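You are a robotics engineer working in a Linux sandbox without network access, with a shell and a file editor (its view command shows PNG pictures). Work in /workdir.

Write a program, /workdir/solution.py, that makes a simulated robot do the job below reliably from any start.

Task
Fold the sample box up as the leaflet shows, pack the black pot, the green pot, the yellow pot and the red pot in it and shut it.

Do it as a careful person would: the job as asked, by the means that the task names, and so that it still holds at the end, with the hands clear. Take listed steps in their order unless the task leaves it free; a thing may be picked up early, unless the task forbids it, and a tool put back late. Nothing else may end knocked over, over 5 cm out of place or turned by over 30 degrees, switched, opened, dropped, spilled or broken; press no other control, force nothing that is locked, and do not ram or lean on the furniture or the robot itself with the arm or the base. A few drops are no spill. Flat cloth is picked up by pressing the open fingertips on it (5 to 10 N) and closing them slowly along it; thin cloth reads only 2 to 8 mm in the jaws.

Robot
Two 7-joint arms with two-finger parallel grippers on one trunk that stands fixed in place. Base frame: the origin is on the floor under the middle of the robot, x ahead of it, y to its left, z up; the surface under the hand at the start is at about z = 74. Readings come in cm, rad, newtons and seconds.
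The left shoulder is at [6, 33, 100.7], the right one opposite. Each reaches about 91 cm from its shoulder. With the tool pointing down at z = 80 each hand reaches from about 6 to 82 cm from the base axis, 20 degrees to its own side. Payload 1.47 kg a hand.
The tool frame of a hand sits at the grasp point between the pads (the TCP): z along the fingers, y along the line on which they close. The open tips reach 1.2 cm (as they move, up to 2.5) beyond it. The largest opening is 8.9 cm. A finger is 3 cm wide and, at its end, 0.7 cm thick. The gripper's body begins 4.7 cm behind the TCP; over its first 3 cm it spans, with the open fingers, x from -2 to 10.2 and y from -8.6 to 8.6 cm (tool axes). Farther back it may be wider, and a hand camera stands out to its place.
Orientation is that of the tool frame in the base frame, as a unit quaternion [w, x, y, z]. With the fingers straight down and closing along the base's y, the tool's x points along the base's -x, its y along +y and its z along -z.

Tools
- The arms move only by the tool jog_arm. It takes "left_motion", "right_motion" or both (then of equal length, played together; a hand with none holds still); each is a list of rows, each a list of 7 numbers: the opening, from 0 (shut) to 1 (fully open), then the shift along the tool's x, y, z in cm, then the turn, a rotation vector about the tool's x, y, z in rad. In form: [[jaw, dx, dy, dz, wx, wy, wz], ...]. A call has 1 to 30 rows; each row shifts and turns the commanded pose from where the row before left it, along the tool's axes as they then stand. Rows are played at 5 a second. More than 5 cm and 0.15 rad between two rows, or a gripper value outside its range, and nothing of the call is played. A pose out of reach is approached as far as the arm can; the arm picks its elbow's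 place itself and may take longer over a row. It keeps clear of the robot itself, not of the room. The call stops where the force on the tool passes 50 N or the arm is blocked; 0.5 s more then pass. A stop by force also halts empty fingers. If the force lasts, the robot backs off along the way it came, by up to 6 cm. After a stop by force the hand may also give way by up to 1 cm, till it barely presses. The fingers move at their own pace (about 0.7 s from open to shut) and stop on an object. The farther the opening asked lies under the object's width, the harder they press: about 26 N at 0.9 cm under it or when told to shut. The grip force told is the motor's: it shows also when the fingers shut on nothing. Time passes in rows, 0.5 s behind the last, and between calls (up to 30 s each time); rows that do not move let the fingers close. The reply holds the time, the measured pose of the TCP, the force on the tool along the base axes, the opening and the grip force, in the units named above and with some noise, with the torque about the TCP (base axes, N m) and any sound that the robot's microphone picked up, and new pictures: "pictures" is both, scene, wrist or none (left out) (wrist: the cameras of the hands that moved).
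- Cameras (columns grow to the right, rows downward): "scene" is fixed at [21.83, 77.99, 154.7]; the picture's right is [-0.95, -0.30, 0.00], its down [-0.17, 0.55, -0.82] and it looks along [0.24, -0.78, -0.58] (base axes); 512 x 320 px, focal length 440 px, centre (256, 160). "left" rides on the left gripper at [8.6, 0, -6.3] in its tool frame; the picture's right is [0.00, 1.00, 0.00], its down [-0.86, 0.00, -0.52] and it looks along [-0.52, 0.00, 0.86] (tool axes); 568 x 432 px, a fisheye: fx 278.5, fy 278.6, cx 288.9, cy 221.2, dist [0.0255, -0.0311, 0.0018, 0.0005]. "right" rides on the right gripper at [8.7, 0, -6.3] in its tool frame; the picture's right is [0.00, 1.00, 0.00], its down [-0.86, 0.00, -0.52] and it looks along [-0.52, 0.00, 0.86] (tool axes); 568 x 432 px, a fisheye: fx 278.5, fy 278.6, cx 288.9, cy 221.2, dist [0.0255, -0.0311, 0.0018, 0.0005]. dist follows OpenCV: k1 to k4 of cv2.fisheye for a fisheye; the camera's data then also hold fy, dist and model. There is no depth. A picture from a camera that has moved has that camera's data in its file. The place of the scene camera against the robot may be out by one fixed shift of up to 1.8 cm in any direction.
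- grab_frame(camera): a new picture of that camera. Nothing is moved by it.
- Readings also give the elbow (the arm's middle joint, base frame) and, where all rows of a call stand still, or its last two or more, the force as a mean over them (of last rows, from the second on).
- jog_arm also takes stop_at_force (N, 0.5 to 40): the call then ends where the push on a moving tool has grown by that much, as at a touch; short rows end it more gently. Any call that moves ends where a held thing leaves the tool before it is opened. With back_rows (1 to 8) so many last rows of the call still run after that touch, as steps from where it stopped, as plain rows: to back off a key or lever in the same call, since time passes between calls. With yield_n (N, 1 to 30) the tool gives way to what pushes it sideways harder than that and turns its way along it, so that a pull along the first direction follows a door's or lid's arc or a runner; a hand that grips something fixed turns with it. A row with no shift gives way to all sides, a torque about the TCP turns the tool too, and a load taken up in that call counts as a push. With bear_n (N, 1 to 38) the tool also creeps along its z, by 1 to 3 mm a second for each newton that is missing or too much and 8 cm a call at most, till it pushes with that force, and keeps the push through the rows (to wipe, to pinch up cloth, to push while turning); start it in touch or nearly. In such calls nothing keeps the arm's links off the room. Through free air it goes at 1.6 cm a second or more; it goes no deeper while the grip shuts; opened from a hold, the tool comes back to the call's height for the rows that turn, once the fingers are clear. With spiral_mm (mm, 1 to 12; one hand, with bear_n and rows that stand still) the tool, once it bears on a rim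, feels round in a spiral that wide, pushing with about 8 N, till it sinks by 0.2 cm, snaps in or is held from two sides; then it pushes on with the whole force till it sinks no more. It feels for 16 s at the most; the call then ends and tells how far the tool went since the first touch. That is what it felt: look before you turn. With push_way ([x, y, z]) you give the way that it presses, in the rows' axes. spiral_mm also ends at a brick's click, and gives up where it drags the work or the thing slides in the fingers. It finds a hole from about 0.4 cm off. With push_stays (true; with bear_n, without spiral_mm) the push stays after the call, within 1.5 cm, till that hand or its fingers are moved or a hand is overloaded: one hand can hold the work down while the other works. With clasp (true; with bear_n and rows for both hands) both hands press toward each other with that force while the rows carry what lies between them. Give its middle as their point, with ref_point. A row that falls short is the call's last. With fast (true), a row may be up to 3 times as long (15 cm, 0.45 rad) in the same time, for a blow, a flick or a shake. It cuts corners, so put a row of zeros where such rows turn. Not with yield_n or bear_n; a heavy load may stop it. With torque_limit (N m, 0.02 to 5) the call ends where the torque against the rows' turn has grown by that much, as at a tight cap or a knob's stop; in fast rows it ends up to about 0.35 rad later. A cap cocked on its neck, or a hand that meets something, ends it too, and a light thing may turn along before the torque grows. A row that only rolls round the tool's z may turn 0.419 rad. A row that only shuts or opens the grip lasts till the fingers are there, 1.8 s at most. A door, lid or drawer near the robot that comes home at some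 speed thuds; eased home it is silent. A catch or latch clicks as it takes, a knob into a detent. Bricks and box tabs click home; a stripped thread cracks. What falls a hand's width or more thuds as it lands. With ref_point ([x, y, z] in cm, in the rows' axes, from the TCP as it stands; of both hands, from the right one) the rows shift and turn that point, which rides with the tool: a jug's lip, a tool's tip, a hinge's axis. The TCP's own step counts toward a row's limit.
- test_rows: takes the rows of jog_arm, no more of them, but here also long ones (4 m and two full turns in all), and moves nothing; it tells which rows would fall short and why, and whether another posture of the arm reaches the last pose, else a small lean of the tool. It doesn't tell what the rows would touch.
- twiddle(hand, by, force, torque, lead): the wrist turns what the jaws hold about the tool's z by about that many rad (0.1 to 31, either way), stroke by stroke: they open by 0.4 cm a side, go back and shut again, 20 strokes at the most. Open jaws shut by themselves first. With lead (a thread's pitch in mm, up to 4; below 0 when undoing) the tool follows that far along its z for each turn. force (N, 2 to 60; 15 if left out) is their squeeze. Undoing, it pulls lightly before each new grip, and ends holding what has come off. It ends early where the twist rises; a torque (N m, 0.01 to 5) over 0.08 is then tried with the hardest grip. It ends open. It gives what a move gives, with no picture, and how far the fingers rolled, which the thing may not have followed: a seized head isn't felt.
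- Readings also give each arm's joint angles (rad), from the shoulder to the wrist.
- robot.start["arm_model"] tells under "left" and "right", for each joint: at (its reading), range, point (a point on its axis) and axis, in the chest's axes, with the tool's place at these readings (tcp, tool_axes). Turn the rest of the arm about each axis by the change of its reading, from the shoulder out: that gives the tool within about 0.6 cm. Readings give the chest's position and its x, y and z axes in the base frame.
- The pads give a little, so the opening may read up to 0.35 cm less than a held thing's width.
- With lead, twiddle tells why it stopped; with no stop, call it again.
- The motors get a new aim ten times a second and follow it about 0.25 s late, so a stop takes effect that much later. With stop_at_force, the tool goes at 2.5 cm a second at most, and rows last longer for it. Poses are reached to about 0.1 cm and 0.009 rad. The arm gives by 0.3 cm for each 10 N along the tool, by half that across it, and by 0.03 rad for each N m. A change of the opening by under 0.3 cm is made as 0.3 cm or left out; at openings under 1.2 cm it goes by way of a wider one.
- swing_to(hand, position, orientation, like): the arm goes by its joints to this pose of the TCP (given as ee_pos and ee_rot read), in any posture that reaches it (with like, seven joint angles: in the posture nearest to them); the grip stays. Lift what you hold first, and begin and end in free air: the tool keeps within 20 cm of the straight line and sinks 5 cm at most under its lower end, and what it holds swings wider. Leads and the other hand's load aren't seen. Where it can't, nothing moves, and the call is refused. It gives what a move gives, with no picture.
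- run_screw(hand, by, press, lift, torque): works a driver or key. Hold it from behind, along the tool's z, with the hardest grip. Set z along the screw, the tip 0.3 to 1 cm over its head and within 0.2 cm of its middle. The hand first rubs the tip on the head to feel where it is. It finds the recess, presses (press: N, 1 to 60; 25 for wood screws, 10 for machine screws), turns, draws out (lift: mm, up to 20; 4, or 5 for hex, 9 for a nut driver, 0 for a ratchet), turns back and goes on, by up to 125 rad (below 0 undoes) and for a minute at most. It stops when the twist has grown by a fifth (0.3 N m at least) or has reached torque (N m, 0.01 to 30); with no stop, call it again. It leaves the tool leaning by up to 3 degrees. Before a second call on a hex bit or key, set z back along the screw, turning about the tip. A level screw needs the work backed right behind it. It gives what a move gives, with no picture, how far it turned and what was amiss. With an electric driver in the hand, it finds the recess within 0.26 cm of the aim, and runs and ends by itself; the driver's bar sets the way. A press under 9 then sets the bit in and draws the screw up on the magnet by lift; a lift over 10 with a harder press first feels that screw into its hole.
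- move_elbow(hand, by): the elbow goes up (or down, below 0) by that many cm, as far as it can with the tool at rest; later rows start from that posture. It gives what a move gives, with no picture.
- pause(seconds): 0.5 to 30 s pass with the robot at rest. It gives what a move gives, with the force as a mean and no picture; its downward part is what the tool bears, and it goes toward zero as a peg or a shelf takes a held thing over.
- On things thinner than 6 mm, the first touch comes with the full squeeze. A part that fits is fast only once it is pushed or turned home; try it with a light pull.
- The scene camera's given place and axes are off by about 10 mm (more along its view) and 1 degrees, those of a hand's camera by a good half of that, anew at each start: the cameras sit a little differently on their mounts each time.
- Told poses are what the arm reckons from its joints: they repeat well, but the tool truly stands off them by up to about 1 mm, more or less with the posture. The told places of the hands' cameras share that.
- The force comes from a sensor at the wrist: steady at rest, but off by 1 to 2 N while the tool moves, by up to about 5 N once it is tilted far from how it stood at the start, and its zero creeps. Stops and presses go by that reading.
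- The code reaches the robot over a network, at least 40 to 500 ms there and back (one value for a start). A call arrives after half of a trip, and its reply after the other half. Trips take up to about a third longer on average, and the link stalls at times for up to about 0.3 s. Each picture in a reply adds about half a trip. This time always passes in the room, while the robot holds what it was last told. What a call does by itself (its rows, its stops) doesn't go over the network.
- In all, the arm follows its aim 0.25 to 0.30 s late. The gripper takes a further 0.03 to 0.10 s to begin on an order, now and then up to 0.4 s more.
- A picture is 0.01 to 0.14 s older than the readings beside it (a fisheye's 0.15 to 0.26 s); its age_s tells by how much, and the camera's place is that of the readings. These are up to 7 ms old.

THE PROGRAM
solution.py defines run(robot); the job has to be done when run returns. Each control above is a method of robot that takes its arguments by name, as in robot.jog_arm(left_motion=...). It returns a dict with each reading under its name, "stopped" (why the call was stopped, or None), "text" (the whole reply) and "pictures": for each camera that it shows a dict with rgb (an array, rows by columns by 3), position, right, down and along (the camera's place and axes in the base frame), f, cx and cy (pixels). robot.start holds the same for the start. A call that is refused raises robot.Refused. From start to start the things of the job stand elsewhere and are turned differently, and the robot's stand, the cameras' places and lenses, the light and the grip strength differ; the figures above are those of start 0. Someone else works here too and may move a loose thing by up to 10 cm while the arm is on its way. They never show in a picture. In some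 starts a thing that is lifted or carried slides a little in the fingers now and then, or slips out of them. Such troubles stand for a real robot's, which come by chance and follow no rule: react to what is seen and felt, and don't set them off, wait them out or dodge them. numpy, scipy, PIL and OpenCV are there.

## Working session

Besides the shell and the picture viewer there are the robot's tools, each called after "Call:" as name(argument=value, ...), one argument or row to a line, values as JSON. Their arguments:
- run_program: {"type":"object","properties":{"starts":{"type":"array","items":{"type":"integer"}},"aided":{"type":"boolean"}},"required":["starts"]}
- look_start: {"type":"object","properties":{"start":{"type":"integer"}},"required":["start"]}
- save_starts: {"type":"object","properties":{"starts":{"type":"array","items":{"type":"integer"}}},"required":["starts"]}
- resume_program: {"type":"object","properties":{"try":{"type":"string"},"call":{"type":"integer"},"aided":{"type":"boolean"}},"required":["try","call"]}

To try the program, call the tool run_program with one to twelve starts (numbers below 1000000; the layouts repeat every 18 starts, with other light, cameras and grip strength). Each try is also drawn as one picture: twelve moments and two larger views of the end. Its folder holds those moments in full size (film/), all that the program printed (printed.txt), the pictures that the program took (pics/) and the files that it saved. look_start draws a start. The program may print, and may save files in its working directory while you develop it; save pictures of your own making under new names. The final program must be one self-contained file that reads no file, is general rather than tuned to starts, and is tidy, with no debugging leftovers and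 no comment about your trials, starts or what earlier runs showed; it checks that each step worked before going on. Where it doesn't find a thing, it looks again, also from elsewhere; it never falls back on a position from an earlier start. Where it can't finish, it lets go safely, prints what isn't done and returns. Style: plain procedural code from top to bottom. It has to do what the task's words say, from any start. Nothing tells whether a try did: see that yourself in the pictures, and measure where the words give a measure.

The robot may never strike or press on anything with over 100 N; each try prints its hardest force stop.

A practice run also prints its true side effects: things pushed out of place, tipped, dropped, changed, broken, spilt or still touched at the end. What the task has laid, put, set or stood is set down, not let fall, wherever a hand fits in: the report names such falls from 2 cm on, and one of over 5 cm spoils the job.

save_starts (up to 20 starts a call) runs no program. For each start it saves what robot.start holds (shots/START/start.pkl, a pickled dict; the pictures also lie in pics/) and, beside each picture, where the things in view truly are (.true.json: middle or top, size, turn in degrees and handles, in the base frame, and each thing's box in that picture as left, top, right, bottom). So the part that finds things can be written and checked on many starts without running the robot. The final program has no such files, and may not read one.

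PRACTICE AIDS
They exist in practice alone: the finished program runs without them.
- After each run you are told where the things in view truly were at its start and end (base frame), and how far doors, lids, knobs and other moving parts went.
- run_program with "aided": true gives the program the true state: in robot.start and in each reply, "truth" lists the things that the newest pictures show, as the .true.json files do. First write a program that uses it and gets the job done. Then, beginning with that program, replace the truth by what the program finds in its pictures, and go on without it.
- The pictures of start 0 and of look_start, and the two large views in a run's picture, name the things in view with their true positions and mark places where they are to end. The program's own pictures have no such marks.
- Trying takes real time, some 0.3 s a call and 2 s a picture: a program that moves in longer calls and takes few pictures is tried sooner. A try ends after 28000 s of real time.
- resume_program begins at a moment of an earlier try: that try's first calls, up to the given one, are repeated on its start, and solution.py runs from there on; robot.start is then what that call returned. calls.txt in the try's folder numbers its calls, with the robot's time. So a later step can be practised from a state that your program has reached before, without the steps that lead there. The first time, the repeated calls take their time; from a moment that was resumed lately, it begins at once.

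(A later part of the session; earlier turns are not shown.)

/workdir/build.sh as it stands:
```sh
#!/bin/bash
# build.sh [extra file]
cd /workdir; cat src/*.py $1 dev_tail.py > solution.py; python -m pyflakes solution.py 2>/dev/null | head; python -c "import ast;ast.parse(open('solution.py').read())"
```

```bash
cd /workdir; cat src/d_fold.py src/e_pots.py
```

```text
# ------------------------------------------------------------------- folding

def come_down(targets):
    """Take each hand to over its aim, then down to it, feeling for anything in the way."""
    hover = {hand: [(position + max(0.0, now["table"] + 11.5 - position[2]) * Z, axes, opening)]
             for hand, (position, axes, opening) in targets.items()}
    travel(hover)
    move({hand: [aim] for hand, aim in targets.items()}, step=0.5, dwell=1, stop_at_force=8)


def press(hand, point, axes, load=25.0):
    """Press the shut fingertips on a point and leave them so."""
    idle = force(hand)[2]
    move({hand: [touching(point + 0.1 * Z, axes), touching(point - give(hand, load * Z), axes)]}, step=0.5, dwell=2)
    need(force(hand)[2] - idle > load / 2, "the card was not felt under the fingers")


def hold_down(holder, x, y, axes, others, load=25.0):
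    """Pin the card to the table at (x, y) while the other hand comes down to its aim."""
    point = np.array([x, y, CARD])
    come_down({holder: touching(point + 1.2 * Z, axes), **others})
    press(holder, point, axes, load)


def hold_floor(end):
    """Pin the floor with the hand of that end, leaning out of the other hand's way."""
    hold_down(arm(end), 0, 4 * end, stance(90 * end, 0, 20 * end), {}, 30)


def feel_edge(hand, crease, out, width, axes):
    """Set the fingertips against a flat panel's edge, just off the table; give the crease's place as they find it."""
    def at(reach, height, load=0 * Z):
        return touching(crease + reach * out + height * Z - give(hand, load), axes, -out)

    move({hand: [at(width - 1.5, 0.5), at(width - 1.5, CARD, 6 * Z)]}, step=1, dwell=2)
    top = tip(hand)[2]
    level = top - 0.19
    for slack in (0.06, 0.08, 0.1, 0.12, 0.14):
        move({hand: [shifted(hand, out + Z), at(width + 0.7, top + 0.6), at(width + 0.7, level)]}, step=1, dwell=2)
        idle = force(hand)
        move({hand: [at(width + 0.2, level)] + [at(width - 0.2, level, load * out) for load in (0, 3, 6)]},
             step=0.5, dwell=2)
        miss, high = (tip(hand) - crease) @ out - 1.5 - width, tip(hand)[2] - (top - 0.19)
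        if (force(hand) - idle) @ out > 3 and -0.55 < miss < 0.4 and high < slack:
            return crease + miss * out + tip(hand)[2] * Z, idle
        level += 0.1 if miss >= 0.4 else -np.clip(high, 0.03, 0.13)
    need(False, "the panel's edge was not felt")


def lift_edge(hand, crease, out, width, axes):
    """Raise a flat panel: press against its edge and carry the edge up round the crease by friction."""
    def at(reach, height, load=0 * Z):
        return touching(felt + reach * out + height * Z - give(hand, load), axes, -out)

    for _ in range(3):
        felt, idle = feel_edge(hand, crease, out, width, axes)
        move({hand: [at(width, 0, 12 * out), at(width, 0, EDGE_PUSH * out)]}, dwell=2)
        extra = give(hand, np.clip(EDGE_PUSH - (force(hand) - idle) @ out, -6, 10) * out) @ out
        arc = [at(width * cos(a) - extra * (1 - a / 54), width * sin(a) - min(0.3, a / 30),
                  (EDGE_PUSH - a / 10) * (cos(a) * out + sin(a) * Z) + min(4, a / 4) * (sin(a) * out - cos(a) * Z))
               for a in (0, 0, *range(2, 36, 2), *range(36, 55, 3))]
        move({hand: arc}, dwell=2)
        raised = (force(hand) - idle) @ out > 1.5
        move({hand: [at(reach, width * sin(54) - 0.6) for reach in (0.8 * width, width + 0.5)]}, step=1.5)
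        if raised:
            return
    need(False, "the panel's edge slipped off the fingers")


def push_up(hand, crease, out, width, axes):
    """From under a raised panel's edge, push it nearly upright."""
    start = [touching(crease + (width + 0.5) * out + height * Z, axes, -out) for height in (3, 0.7, 0.7)]
    arc = [touching(crease + width * cos(a) * out + max(0.7, width * sin(a) - 1.4) * Z - give(hand, 5 * out),
                    axes, -out) for a in np.linspace(22, 80, 11)]
    move({hand: start + arc}, step=1.5)


def on_back(hand, crease, out, radius, angle, axes, load=0.0):
    """The aim that puts the fingertips on the back of a panel that stands at an angle."""
    along, back = cos(angle) * out + sin(angle) * Z, sin(angle) * out - cos(angle) * Z
    return touching(crease + CARD / 2 * (Z + back) + radius * along - give(hand, load * back), axes, -back)


def fold_panel(name, end, holding, stance_at, lift_y, push_y, beyond, seconds):
    """Fold a panel so far beyond its place that it springs back to it, while the other hand holds the card."""
    hand = arm(end)
    _, distance, out, outline = PANELS[name]
    width = (np.array(outline) @ out[:2]).max() - distance
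    lifted, pushed, radius = distance * out + lift_y * Y, distance * out + push_y * Y, 0.71 * width
    if now["angles"][name] < 14:
        start = touching(lifted + (width - 1.5) * out + 2.2 * Z, stance_at(0), -out)
        hold_down(arm(-end), *holding, {hand: start}, 35)
        lift_edge(hand, lifted, out, width, stance_at(0))
        now["angles"][name] = 24.0
    else:
        hold_down(arm(-end), *holding, {hand: touching(pushed + (width + 0.7) * out + 3 * Z, stance_at(80), -out)}, 35)
    push_up(hand, pushed, out, width, stance_at(80))
    arc = np.linspace(90, beyond, 13)
    loads = 5 + 0.3 * np.maximum(arc - 130, 0) * name.endswith("side")
    move({hand: [on_back(hand, pushed, out, radius, a, stance_at(a), load) for a, load in zip(arc, loads)]}, dwell=2)
    now["angles"][name] = 0.64 * (beyond - 17)
    wait(seconds)
    move({hand: [on_back(hand, pushed, out, radius, a, stance_at(a)) for a in np.arange(beyond - 20, 55, -20)]})


def fold_inward(name, side, end, middle, aside, beyond, seconds):
    """Fold a near or far panel; the two hands keep to their own sides of its middle."""
    def stance_at(angle):
        return stance(0, side * np.interp(angle, [80, 120], [0, 10]), 17 * end * (angle > 0))

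    x, axes = (7, stance(0, 10, -20 * end)) if side < 0 else (-3, stance(90 * end, 0, -15 * end))
    fold_panel(name, end, (x, middle - 2 * end, axes), stance_at, middle, middle + aside * end, beyond, seconds)


def fold_side(side):
    name = f"{SIDES[side]} side"
    again = now["angles"][name] > 75
    fold_inward(name, side, FRONT, 0, 6, 149 if again else 147, 30 if again else 20)
    now["angles"][name] = 87.0


def fold_wing(side):
    fold_inward(f"{SIDES[side]} wing", side, LID, 23, 3.5, 162, 3)


def fold_flap():
    """The flap is left springy, so that it will bear on the front wall and keep the lid shut."""
    fold_panel("flap", LID, (0, 20, stance(0, 0, -20)), lambda angle: stance(90), 0, 0, 120, 0.5)


def square_side(hand, side, y, axes):
    """Push a side that was drawn outward upright again."""
    def at(x, z):
        return touching([side * x, y, z], axes, -side * X)
    move({hand: [at(10.5, 7.5), at(10.5, 5.5), at(10.5, 3.5), at(9.5, 3.5), at(8.8, 3.5), at(8.3, 3.5)]
          + [at(8.0, 3.5)] * 3 + [at(9.5, 3.5), at(9.5, 7.5)]})


def fold_ears(end):
    """Swing the ears at one end inward with a fingertip, round their upright creases."""
    hand = arm(end)
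    hold_floor(-end)
    for side in (1, -1):
        name = f"{SIDES[side]} {ENDS[end]} ear"
        if now["angles"][name] > 75:
            continue
        arc = []
        for a in (min(-45, now["angles"][name] - 33), -20, *np.linspace(0, 166, 17)):
            along, back = np.array([-side * sin(a), end * cos(a), 0]), np.array([side * cos(a), end * sin(a), 0])
            axes = stance(0, -10 * side * np.clip((a - 70) / 60, 0, 1), 10 * end)
            clear = CARD / 2 + np.abs(back @ axes) @ [1.5, 0.5, 0]
            arc.append(pose(np.array([8.15 * side, 8.32 * end, 0.9]) + 3.6 * along + clear * back, axes))
        come_down({hand: arc[0]})
        move({hand: arc[1:]}, dwell=12)
        move({hand: arc[-3:-10:-2] + [arc[-10]]})
        move({hand: [shifted(hand, 6.5 * Z)]})
        now["angles"][name] = 90.0
    for side in (-1, 1):
        square_side(hand, side, 6 * end, stance(0, 0, 15 * end))


def on_inner_wall(wall, top, total, reach):
    """A point on the back of the inner wall, for the angles of the front wall, the wall top and all three."""
    def along(angle):
        return np.array([0, -cos(angle), sin(angle)])
    return (np.array([0, -8.65, CARD / 2]) + 5.1 * along(wall) + 0.68 * along(wall + top)
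            + reach * along(total) + CARD / 2 * along(total - 90))


def front_stands_at(*angles):
    now["angles"].update(zip(FRONT_PANELS, angles))


def at_front(hand, y, z, load=(0, 0, 0)):
    return touching(np.array([0, y, z]) - give(hand, np.array(load, float)), stance(-90), Y)


def raise_front(hand):
    """Lift the inner wall and push it over, so that it draws the front wall up."""
    if now["angles"]["inner wall"] < 14:
        come_down({hand: at_front(hand, -17.6, 2.2)})
        lift_edge(hand, -14.15 * Y, -Y, 5.05, stance(-90))
        front_stands_at(0, 3, 21)
    else:
        come_down({hand: at_front(hand, -19.8, 3)})
    arc = []
    for total in range(20, 189, 8):
        wall, top = np.interp(total, [50, 90, 165], [0, 32, 90]), np.interp(total, [20, 60], [0, 12])
        _, y, z = on_inner_wall(wall, top, total, 4.72 if total < 90 else 3.2) - 1.5 * Z * (total < 90)
        arc.append(at_front(hand, y, max(0.7, z), (0, -4 * sin(total) - 2 * (total < 50), 4 * max(0, -cos(total)))))
    move({hand: [at_front(hand, -19.6, 0.7)] * 2}, step=1.5)
    move({hand: arc}, dwell=2)
    front_stands_at(47, 11, 30)
    move({hand: [arc[-4], arc[-7], arc[-10], at_front(hand, -15, 8)]}, step=2)


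def iron_front(hand):
    """Stand the front wall against the ears and press its narrow top down on them, to break in that crease."""
    come_down({hand: at_front(hand, -15, 2.5)})
    upright = [(-8.8 - 5.8 * cos(a), 5.95 * sin(a) - 1.6) for a in range(42, 91, 8)] + [(-8.8, z) for z in (5, 5.7, 6.4)]
    move({hand: [at_front(hand, y, z, -4 * Y) for y, z in upright]}, dwell=2)
    for angles in ((0, 10, 20, 30, 45), (55, 65, 75, 85, 90)):
        loads = [np.interp(a, [0, 20, 90], [8, 18, 28]) * (sin(0.85 * a) * Z - cos(0.85 * a) * Y) for a in angles]
        move({hand: [at_front(hand, -8.65 + 1.2 * sin(a), max(5.4, 5.25 + 1.2 * cos(a)), load)
                     for a, load in zip(angles, loads)]}, dwell=3)
    front_stands_at(51, 47, 30)
    move({hand: [at_front(hand, y, z) for y, z in ((-7.8, 6.5), (-9.5, 8), (-12, 10), (-12, 11))]}, step=1)


def roll_front(hand):
    """Roll the inner wall over between the open jaws, until it hangs inside the ears."""
    roll = []
    for total in range(120, 271, 5):
        wall, top = np.interp(total, [135, 200], [50, 90]), np.interp(total, [135, 200, 270], [42, 55, 90])
        point = on_inner_wall(wall, top, total, 3.2)
        opening = min(5.4, point[1] + 8.8 + np.clip((235 - total) / 25, 0, 1.4)) if total > 180 else 5.4
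        roll.append(pose(point - give(hand, 4 * Z), stance(0, 0, -15 * np.clip((255 - total) / 50, 0, 1)), opening,
                         [0, -opening / 2 - 0.45 * (total < 180), 0]))
    if now["angles"]["front wall"] > 80:
        come_down({hand: (*roll[-1][:2], 4.0)})
        return
    travel({hand: [(roll[0][0] + 3 * Z, *roll[0][1:]), roll[0]]})
    front_stands_at(65, 60, 60)
    for part in (roll[1:15], roll[15:23], roll[23:]):
        move({hand: part}, dwell=2)


def lock_front(hand):
    """Pinch the doubled wall flat and push its tabs into the floor's slots."""
    idle = force(hand)[2]
    move({hand: [shifted(hand, opening=0.0)]}, dwell=3)
    for _ in range(5):
        if reading(hand, "grip_width") > 1.05:
            move({hand: [shifted(hand, 0.3 * Z)]}, dwell=3)
    for _ in range(8):
        if now["clicks"] < 2 and force(hand)[2] - idle < 30:
            move({hand: [shifted(hand, -0.3 * Z)]}, dwell=3)
    flat = reading(hand, "grip_width") < 1.1
    move({hand: [shifted(hand, opening=3.5)] * 3 + [shifted(hand, 7 * Z, 3.5)]})
    need(flat or now["clicks"], "the inner wall did not come flat")
    move({arm(LID): [shifted(arm(LID), 10 * Z), shifted(arm(LID), [0, 12, 10])], hand: [pose([0, -8.3, 8], stance())]})
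    move({hand: [pose([0, -8.3, 6.5], stance())]}, dwell=1)
    press(hand, np.array([0, -8.3, 5.5]), stance(), 30)


def fold_front():
    hand, standing = arm(FRONT), now["angles"]["front wall"] > 80
    hold_floor(LID)
    if now["angles"]["front wall"] < 30:
        raise_front(hand)
    if now["angles"]["wall top"] < 35:
        iron_front(hand)
    roll_front(hand)
    lock_front(hand)
    need(now["clicks"] >= 2 or standing, "the tabs did not click home")
    front_stands_at(90, 90, 90)


def behind_lid(angle):
    """The aim that puts the upright fingers behind the end of the lid, which stands at that angle."""
    return touching([0, 8.66 + 21.4 * cos(angle), 21.4 * sin(angle) - 2.35], stance(90), -Y)


def lid_slope():
    return now["angles"]["back wall"] + 0.76 * now["angles"]["lid"]


def get_behind_lid(hand):
    """Bring the fingers down behind the raised lid; give the angle at which they are."""
    angle = lid_slope() - 2
    position, axes, _ = behind_lid(angle)
    position = position + 4 * box_frame()[1] @ Y
    over = np.array([*position[:2], max(position[2] + 12, tool_pose(hand)[0][2])])
    travel({hand: [(over, axes, 0.0), (position, axes, 0.0)]})
    return angle


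def raise_lid():
    """Pull the lid up by its flap, so that the back wall's crease gives and not the lid's."""
    hand, start = arm(LID), max(0.0, lid_slope())

    def grip(angle, opening=0.0, reach=1.8):
        slope = np.interp(angle, [0, 45, 75], [68, 113, 122])
        radius = 21.41 + 0.15 * (angle > start)
        end = np.array([0, 8.66 + radius * cos(angle), CARD / 2 + radius * sin(angle)])
        return pose(end + reach * (cos(slope) * Y + sin(slope) * Z), stance(0, 0, 90 - slope), opening)

    hold_down(arm(FRONT), 0, -1, stance(-90, 0, -15), {})
    travel({hand: [grip(start, 3.5, 11), grip(start, 3.5, 6)]})
    move({hand: [grip(start, 3.5)]}, step=0.5, stop_at_force=8)
    move({hand: [grip(start)]}, dwell=2)
    need(reading(hand, "grip_width") > 0.1, "the flap was not caught")
    now["angles"]["back wall"] = 24.0
    move({hand: [grip(a) for a in np.linspace(start, 75, 26)]}, dwell=2)
    need(reading(hand, "grip_width") > 0.1, "the flap slipped out of the fingers")
    move({hand: [grip(a) for a in np.linspace(75, 35, 10)]}, dwell=2)
    move({hand: [grip(35, 3.5)] * 3 + [grip(35, 3.5, 7)]})
    move({hand: [behind_lid(a) for a in np.arange(get_behind_lid(hand), 97, 4)]})
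    now["angles"]["back wall"] = 31.0
    move({hand: [behind_lid(a) for a in range(90, 29, -10)]})
    move({hand: [shifted(hand, [0, 4, 6])]})


def on_lid(angle, reach, lean):
    """The aim that puts the fingertips on the lid's top when the lid is that far from shut."""
    back = np.array([0, sin(angle), cos(angle)])
    point = np.array([0, 8.66, 5.25]) + reach * np.array([0, -cos(angle), sin(angle)]) + CARD / 2 * back
    return touching(point, stance(90, 0, lean), -back)


def tuck_lid():
    """One hand brings the lid over and down while the other tucks the flap in behind the front wall."""
    hand, helper = arm(LID), arm(FRONT)

    def tuck(*points):
        return {helper: [touching([0, y, z], stance(-90, 0, -10), Y) for y, z in points]}

    travel(tuck((-22, 12)))
    move({hand: [behind_lid(a) for a in np.arange(min(90, get_behind_lid(hand)), 93, 4)]})
    now["angles"].update({"back wall": 45.0, "lid": 35.0})
    move({hand: [on_lid(a, np.interp(a, [25, 80], [10.5, 13.8]), np.interp(a, [50, 80], [15, 0]))
                 for a in range(80, 24, -5)]}, dwell=2)
    travel(tuck((-13, 9), (-10.5, 7.6)))
    move(tuck((-9.2, 7.5), (-8.6, 6.9), (-8, 6.4), (-7.5, 6.1), (-7.2, 6)), step=0.5, dwell=2)
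    move({hand: [on_lid(a, 10.5, 15) for a in (23, 21, 19, 17, 15, 14, 13)]}, dwell=2)
    move(tuck((-9, 6.5), (-13, 9), (-22, 12)))


def shut_lid():
    """Press the tucked lid home, let go, and feel that it stays down."""
    hand = arm(LID)
    if now["angles"]["back wall"] + now["angles"]["lid"] < 160:
        tuck_lid()
    else:
        travel({hand: [on_lid(45, 14, 15), on_lid(22, 11.5, 15)]})
    move({hand: [on_lid(a, 11.5, 15) for a in (13, 10, 7, 4, 2, 0, -1)]}, dwell=2)
    move({hand: [shifted(hand, Z), shifted(hand, 5 * Z)]}, step=1)
    wait(3)
    stop = play({hand: [on_lid(-5, 11.5, 15)]}, step=0.25, stop_at_force=3)
    gape = tip(hand)[2] - 5.5
    move({hand: [shifted(hand, 8 * Z)]}, step=1)
    need(stop, "the lid was not felt")
    now["angles"].update({"back wall": 90.0, "lid": 90 - np.degrees(gape / 11.5), "flap": 90.0})


# ------------------------------------------------- the pots and the work place

def outlines(names=PANELS):
    return [np.array(PANELS[name][3], np.float32) for name in names]


def gap(point, polygons):
    """The distance of a point in the box frame from the nearest of the polygons (below 0 inside)."""
    return min(-cv2.pointPolygonTest(polygon, (float(point[0]), float(point[1])), True) for polygon in polygons)


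def pot_stance(bearing, lean):
    return turn(bearing * Z) @ stance(0, lean)


def at_pot(spot, height, axes, opening):
    """The aim that has the pads round the cap of a pot that stands, or hangs so high, over a spot."""
    position, axes, _ = pose([spot[0], spot[1], height + 1.85], axes, POT_WIDTH, offset=(0, 0, -1.15))
    return position, axes, opening


def choose_grip(colour, hand):
    """The bearing and lean for a pot: fingers clear of its neighbours, camera clear of what stands behind."""
    pot = now["pots"][colour]
    others = [to_box(other) for name, other in now["pots"].items() if name != colour]
    walls = outlines(["floor", "lid"])
    lean = np.interp(pot[0] - now["edge"], [32, 37], [0, -25])
    outward = to_box(pot) - to_box(np.array([6, 33 if hand == "left" else -33, 0]))
    best = None
    for bearing in range(-90, 91, 15):
        fingers = [to_box(pot) + turn(bearing * Z) @ [x, y, 0] for x in (-1.5, 0, 1.5) for y in (-4.3, -3, 3, 4.3)]
        room = min([np.linalg.norm(finger - other) - 2 for finger in fingers for other in others]
                   + [gap(finger, walls) for finger in fingers] + [0.7])
        cost = abs(bearing - np.degrees(np.arctan2(outward[1], outward[0])) / 2) - 200 * room
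        best = min(best or (cost, bearing), (cost, bearing))
    return best[1], lean


def pick_pot(colour):
    """Look at a pot from close above and grip it; give the hand and how it stands."""
    hand = "left" if now["pots"][colour][1] > 0 else "right"
    end = LID if hand == arm(LID) else FRONT
    travel({arm(-end): [pose([-2, -24 * end + 4, 24], stance(0, -10))]})
    for _ in range(3):
        bearing, lean = choose_grip(colour, hand)
        spot, axes = to_box(now["pots"][colour]), pot_stance(bearing, lean)
        high = max(9.0, tip(hand)[2] - 0.7)
        travel({hand: [at_pot(spot, high, axes, 6.0), at_pot(spot, 9, axes, 6.0)]})
        seen = find_pots(snap(hand))
        need(colour in seen, f"the {colour} pot was not where it had been")
        now["pots"].update(seen)
        if np.linalg.norm(to_box(seen[colour]) - spot) < 0.8:
            break
    spot = to_box(now["pots"][colour])
    move({hand: [at_pot(spot, 3, axes, 6.0)]}, step=2, dwell=1)
    move({hand: [at_pot(spot, 0, axes, 6.0)]}, step=0.5, dwell=1, stop_at_force=6)
    move({hand: [shifted(hand, opening=2.9)]}, dwell=3)
    need(3.4 < reading(hand, "grip_width") < 4.4, f"the {colour} pot was not caught")
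    now["holding"] = hand
    return hand, spot, bearing, lean


def carry(hand, path):
    move({hand: path}, step=2.5, dwell=1)
    need(reading(hand, "grip_width") > 3.4, "the pot slipped out of the fingers")


def set_down(hand):
    """Lower the held pot until it stands, and let it go."""
    idle = force(hand)[2]
    play({hand: [shifted(hand, (1.3 - tip(hand)[2]) * Z)]}, step=0.4, dwell=2, stop_at_force=5)
    for _ in range(30):
        if force(hand)[2] - idle < 2 and tip(hand)[2] > 0:
            move({hand: [shifted(hand, -0.2 * Z)]}, dwell=2)
    move({hand: [shifted(hand, opening=4.9)]}, dwell=3)
    now["holding"] = None
    move({hand: [shifted(hand, 8 * Z)]}, step=2)


def packed(pot):
    x, y, _ = to_box(pot)
    return abs(x) < 6.2 and abs(y) < 6.2


def pack_pot(colour):
    """Carry a pot low over the table, clear of the lid, and over the far side into a free corner."""
    inside = [to_box(pot) for pot in now["pots"].values() if packed(pot)]
    slot = max(SLOTS, key=lambda slot: min([np.linalg.norm(slot - pot) for pot in inside] + [5]))
    hand, spot, bearing, lean = pick_pot(colour)
    taken, axes = pot_stance(bearing, lean), pot_stance(0, lean)
    lane = max(spot[0], 17)
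    carry(hand, [at_pot(spot, 3.2, taken, 2.9), at_pot([lane, spot[1]], 3.2, taken, 2.9),
                 at_pot([lane, slot[1]], 3.2, axes, 2.9), at_pot([14, slot[1]], 6.2, axes, 2.9)])
    carry(hand, [at_pot(slot, 6.2, axes, 2.9), at_pot(slot, 5.5, axes, 2.9)])
    set_down(hand)


def pack_pots():
    for _ in range(3 * len(COLOURS)):
        look_for_pots()
        left = [colour for colour in COLOURS if not packed(now["pots"][colour])]
        if not left:
            return
        attempt(pack_pot, left[0])
    need(False, "not all pots are in the box")


def room_needed(goal):
    """The places that the blank passes on its way to a goal, each with the outlines that must stay free."""
    return [(place, outlines()) for place in np.linspace(now["place"], goal, 6)[1:]] + [(goal, FINGER_LANES)]


def in_the_way(goal):
    return [colour for colour, pot in now["pots"].items()
            if not packed(pot) and min(gap(to_box(pot, place), shapes) for place, shapes in room_needed(goal)) < 2.5]


def put_aside(colour, goal):
    """Stand a pot on the nearest bare spot where it is in nobody's way."""
    bare = cv2.erode(now["bare table"], disc(3.0))
    spots = np.array([(now["edge"] + x, y, now["table"]) for x in range(8, 38) for y in range(-42, 43)])
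    spots = spots[value_at(bare, spots) > 0]
    for spot in spots[np.argsort(np.linalg.norm(spots - now["pots"][colour], axis=1))]:
        if (all(np.linalg.norm(spot - pot) > 7.5 for name, pot in now["pots"].items() if name != colour)
                and min(gap(to_box(spot, place), shapes) for place, shapes in room_needed(goal)) > 4):
            hand, start, bearing, lean = pick_pot(colour)
            carry(hand, [at_pot(point, 3.2, pot_stance(bearing, lean), 2.9) for point in (start, to_box(spot))])
            return set_down(hand)
    need(False, f"there is no room for the {colour} pot")


def slide_box(goal):
    """Take the box by its standing near side and slide it over the table."""
    hand, grip = arm(FRONT), np.array([-8.15 - 3.5 * cos(now["angles"]["near side"]), 0, 2.5])
    park = np.array([-2, 26, 24])
    travel({arm(LID): [pose(park, stance(0, -10))]})
    come_down({hand: pose(grip, stance(90), 3.5)})
    move({hand: [pose(grip, stance(90))]}, dwell=3)
    need(reading(hand, "grip_width") > 0.1, "the near side was not caught")
    places = np.linspace(now["place"], goal, 9)
    move({hand: [pose(grip + 0.1 * Z, stance(90), place=place) for place in places],
          arm(LID): [pose(park, stance(0, -10), place=place) for place in places]}, step=1.2, dwell=2)
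    now["pots"] = {colour: to_base(to_box(pot), goal) if packed(pot) else pot for colour, pot in now["pots"].items()}
    now["place"] = np.array(goal)
    move({hand: [shifted(hand, opening=3.5)]}, dwell=3)


def well_placed():
    x, y, yaw = now["place"]
    return 11 < x - now["edge"] < 17 and -13 < y * now["mirror"] < 1 and abs(yaw) < 7 and not in_the_way(now["place"])


def make_room():
    """Bring the box to where both hands reach all of it, with no pot in the way of the work."""
    goals = [(now["edge"] + x, y * now["mirror"], 0.0) for x in (13, 14.5, 16) for y in (-6, -4, -8, -2, -10)]
    for _ in range(8):
        look_for_pots()
        if well_placed():
            return
        goal = min(goals, key=lambda goal: len(in_the_way(goal)))
        blocking = in_the_way(goal)
        if blocking:
            attempt(put_aside, blocking[0], goal)
        else:
            attempt(slide_box, goal)
    need(False, "the box could not be brought within reach")
```

```bash
cd /workdir; ./build.sh; wc -l solution.py; cat pr.sh; cat ov.py; cat t9.py; cat off.py; ls runs | tail -5; nproc
```

```text
1239 solution.py
#!/bin/bash
# pr.sh run start [from] [to]
d=runs/$(printf %03d $1)_start$2
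awk -v a=${3:-0} -v b=${4:-99999} '{if ($1 ~ /^[0-9]+$/) n=$1; if (n>=a && n<=b) print}' $d/out.txt | sed -E 's/ q=\[[^]]*\]//g; s/, /,/g; s/## stops so far[^#]*//; s/ w=0.0( |$)/ /g; s/ t=[0-9.]*//' | grep -E "${G:-.}" | cut -c1-${W:-230}
exec(open('/workdir/off.py').read())
def overlay(views,out='tmp/a.png',s=2,pad=60):
    ims=[]
    for v in views:
        im=cv2.resize(np.asarray(v['lens']['rgb'],np.uint8),None,fx=s,fy=s,interpolation=cv2.INTER_CUBIC)
        P=pixels(v,rim_in_base(now['place'],now['angles'],np.arange(len(RIM_POINT)),0))
        for p in P: cv2.circle(im,tuple(int(round(c)) for c in (p+.5)*s-.5),1,(255,255,0),-1)
        _,ch,face,o,pitch,rays=find_edges(v,8); eye,ax=camera_pose(v)
        for p in pixels(v,eye+rays@ax.T): cv2.circle(im,tuple(int(round(c)) for c in (p+.5)*s-.5),1,(255,0,0),-1)
        lo=np.clip((P.min(0)*s-pad).astype(int),0,None); hi=(P.max(0)*s+pad).astype(int)
        ims.append(im[lo[1]:hi[1],lo[0]:hi[0]])
    H=max(i.shape[0] for i in ims); cv2.imwrite(out,np.hstack([np.pad(i,((0,H-i.shape[0]),(0,0),(0,0))) for i in ims])[...,::-1])
if __name__=='__main__':
    L=load(int(sys.argv[1]),int(sys.argv[2])); G=grabs(L); k=int(sys.argv[3])
    g=[l for l in G if l['n']>=k][:2]; nxt=[l for l in L if l['n']>g[1]['n']]
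    now.update((nxt[0] if nxt else g[1])['now']); 
    if len(sys.argv)>4: now['angles'].update(eval(sys.argv[4]))
    print([l['n'] for l in g],now['angles']); overlay([view_of(l) for l in g],s=3)
exec(open('off.py').read())
L=load(int(sys.argv[1]),int(sys.argv[2])); G=[g for g in grabs(L) if 'look' in g['tag']]
ang=None
for i in range(0,len(G),2):
    now.update(G[i]['now']); views=[view_of(G[i]),view_of(G[i+1])]
    if now['angles']['lid']>70: now['angles'].update({'near back ear':90,'far back ear':90})
    T={t['name']:t for g in G[i:i+2] for t in g['r']['truth']}
    t=time.time(); q=fit_box(views,unsettled())
    print(G[i]['n'],q[0],round(q[1],2),now['place'].round(2).tolist(),T['sample box']['centre'][:2] if 'sample box' in T else '',' '.join(f"{''.join(w[0] for w in n.split())}={v:.0f}" for n,v in now['angles'].items() if n in unsettled()),round(time.time()-t,1))
import glob,pickle,time,sys
for f in sorted(glob.glob('/workdir/src/*.py')): exec(open(f).read())
def load(run,s):
    return pickle.load(open(f'/workdir/runs/{run:03d}_start{s}/log.pkl','rb'))
def grabs(L): return [l for l in L if l['name']=='grab_frame']
def view_of(l): c=l['kw']['camera']; return new_view(c,l['r']['pictures'][c])
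def truth_of(L):
    T={}
    for l in L:
        for t in l['r'].get('truth') or []: T[t['name']]=t
    return T
041_start0
041_start6
042_start6
043_start6
044_start6
2
```

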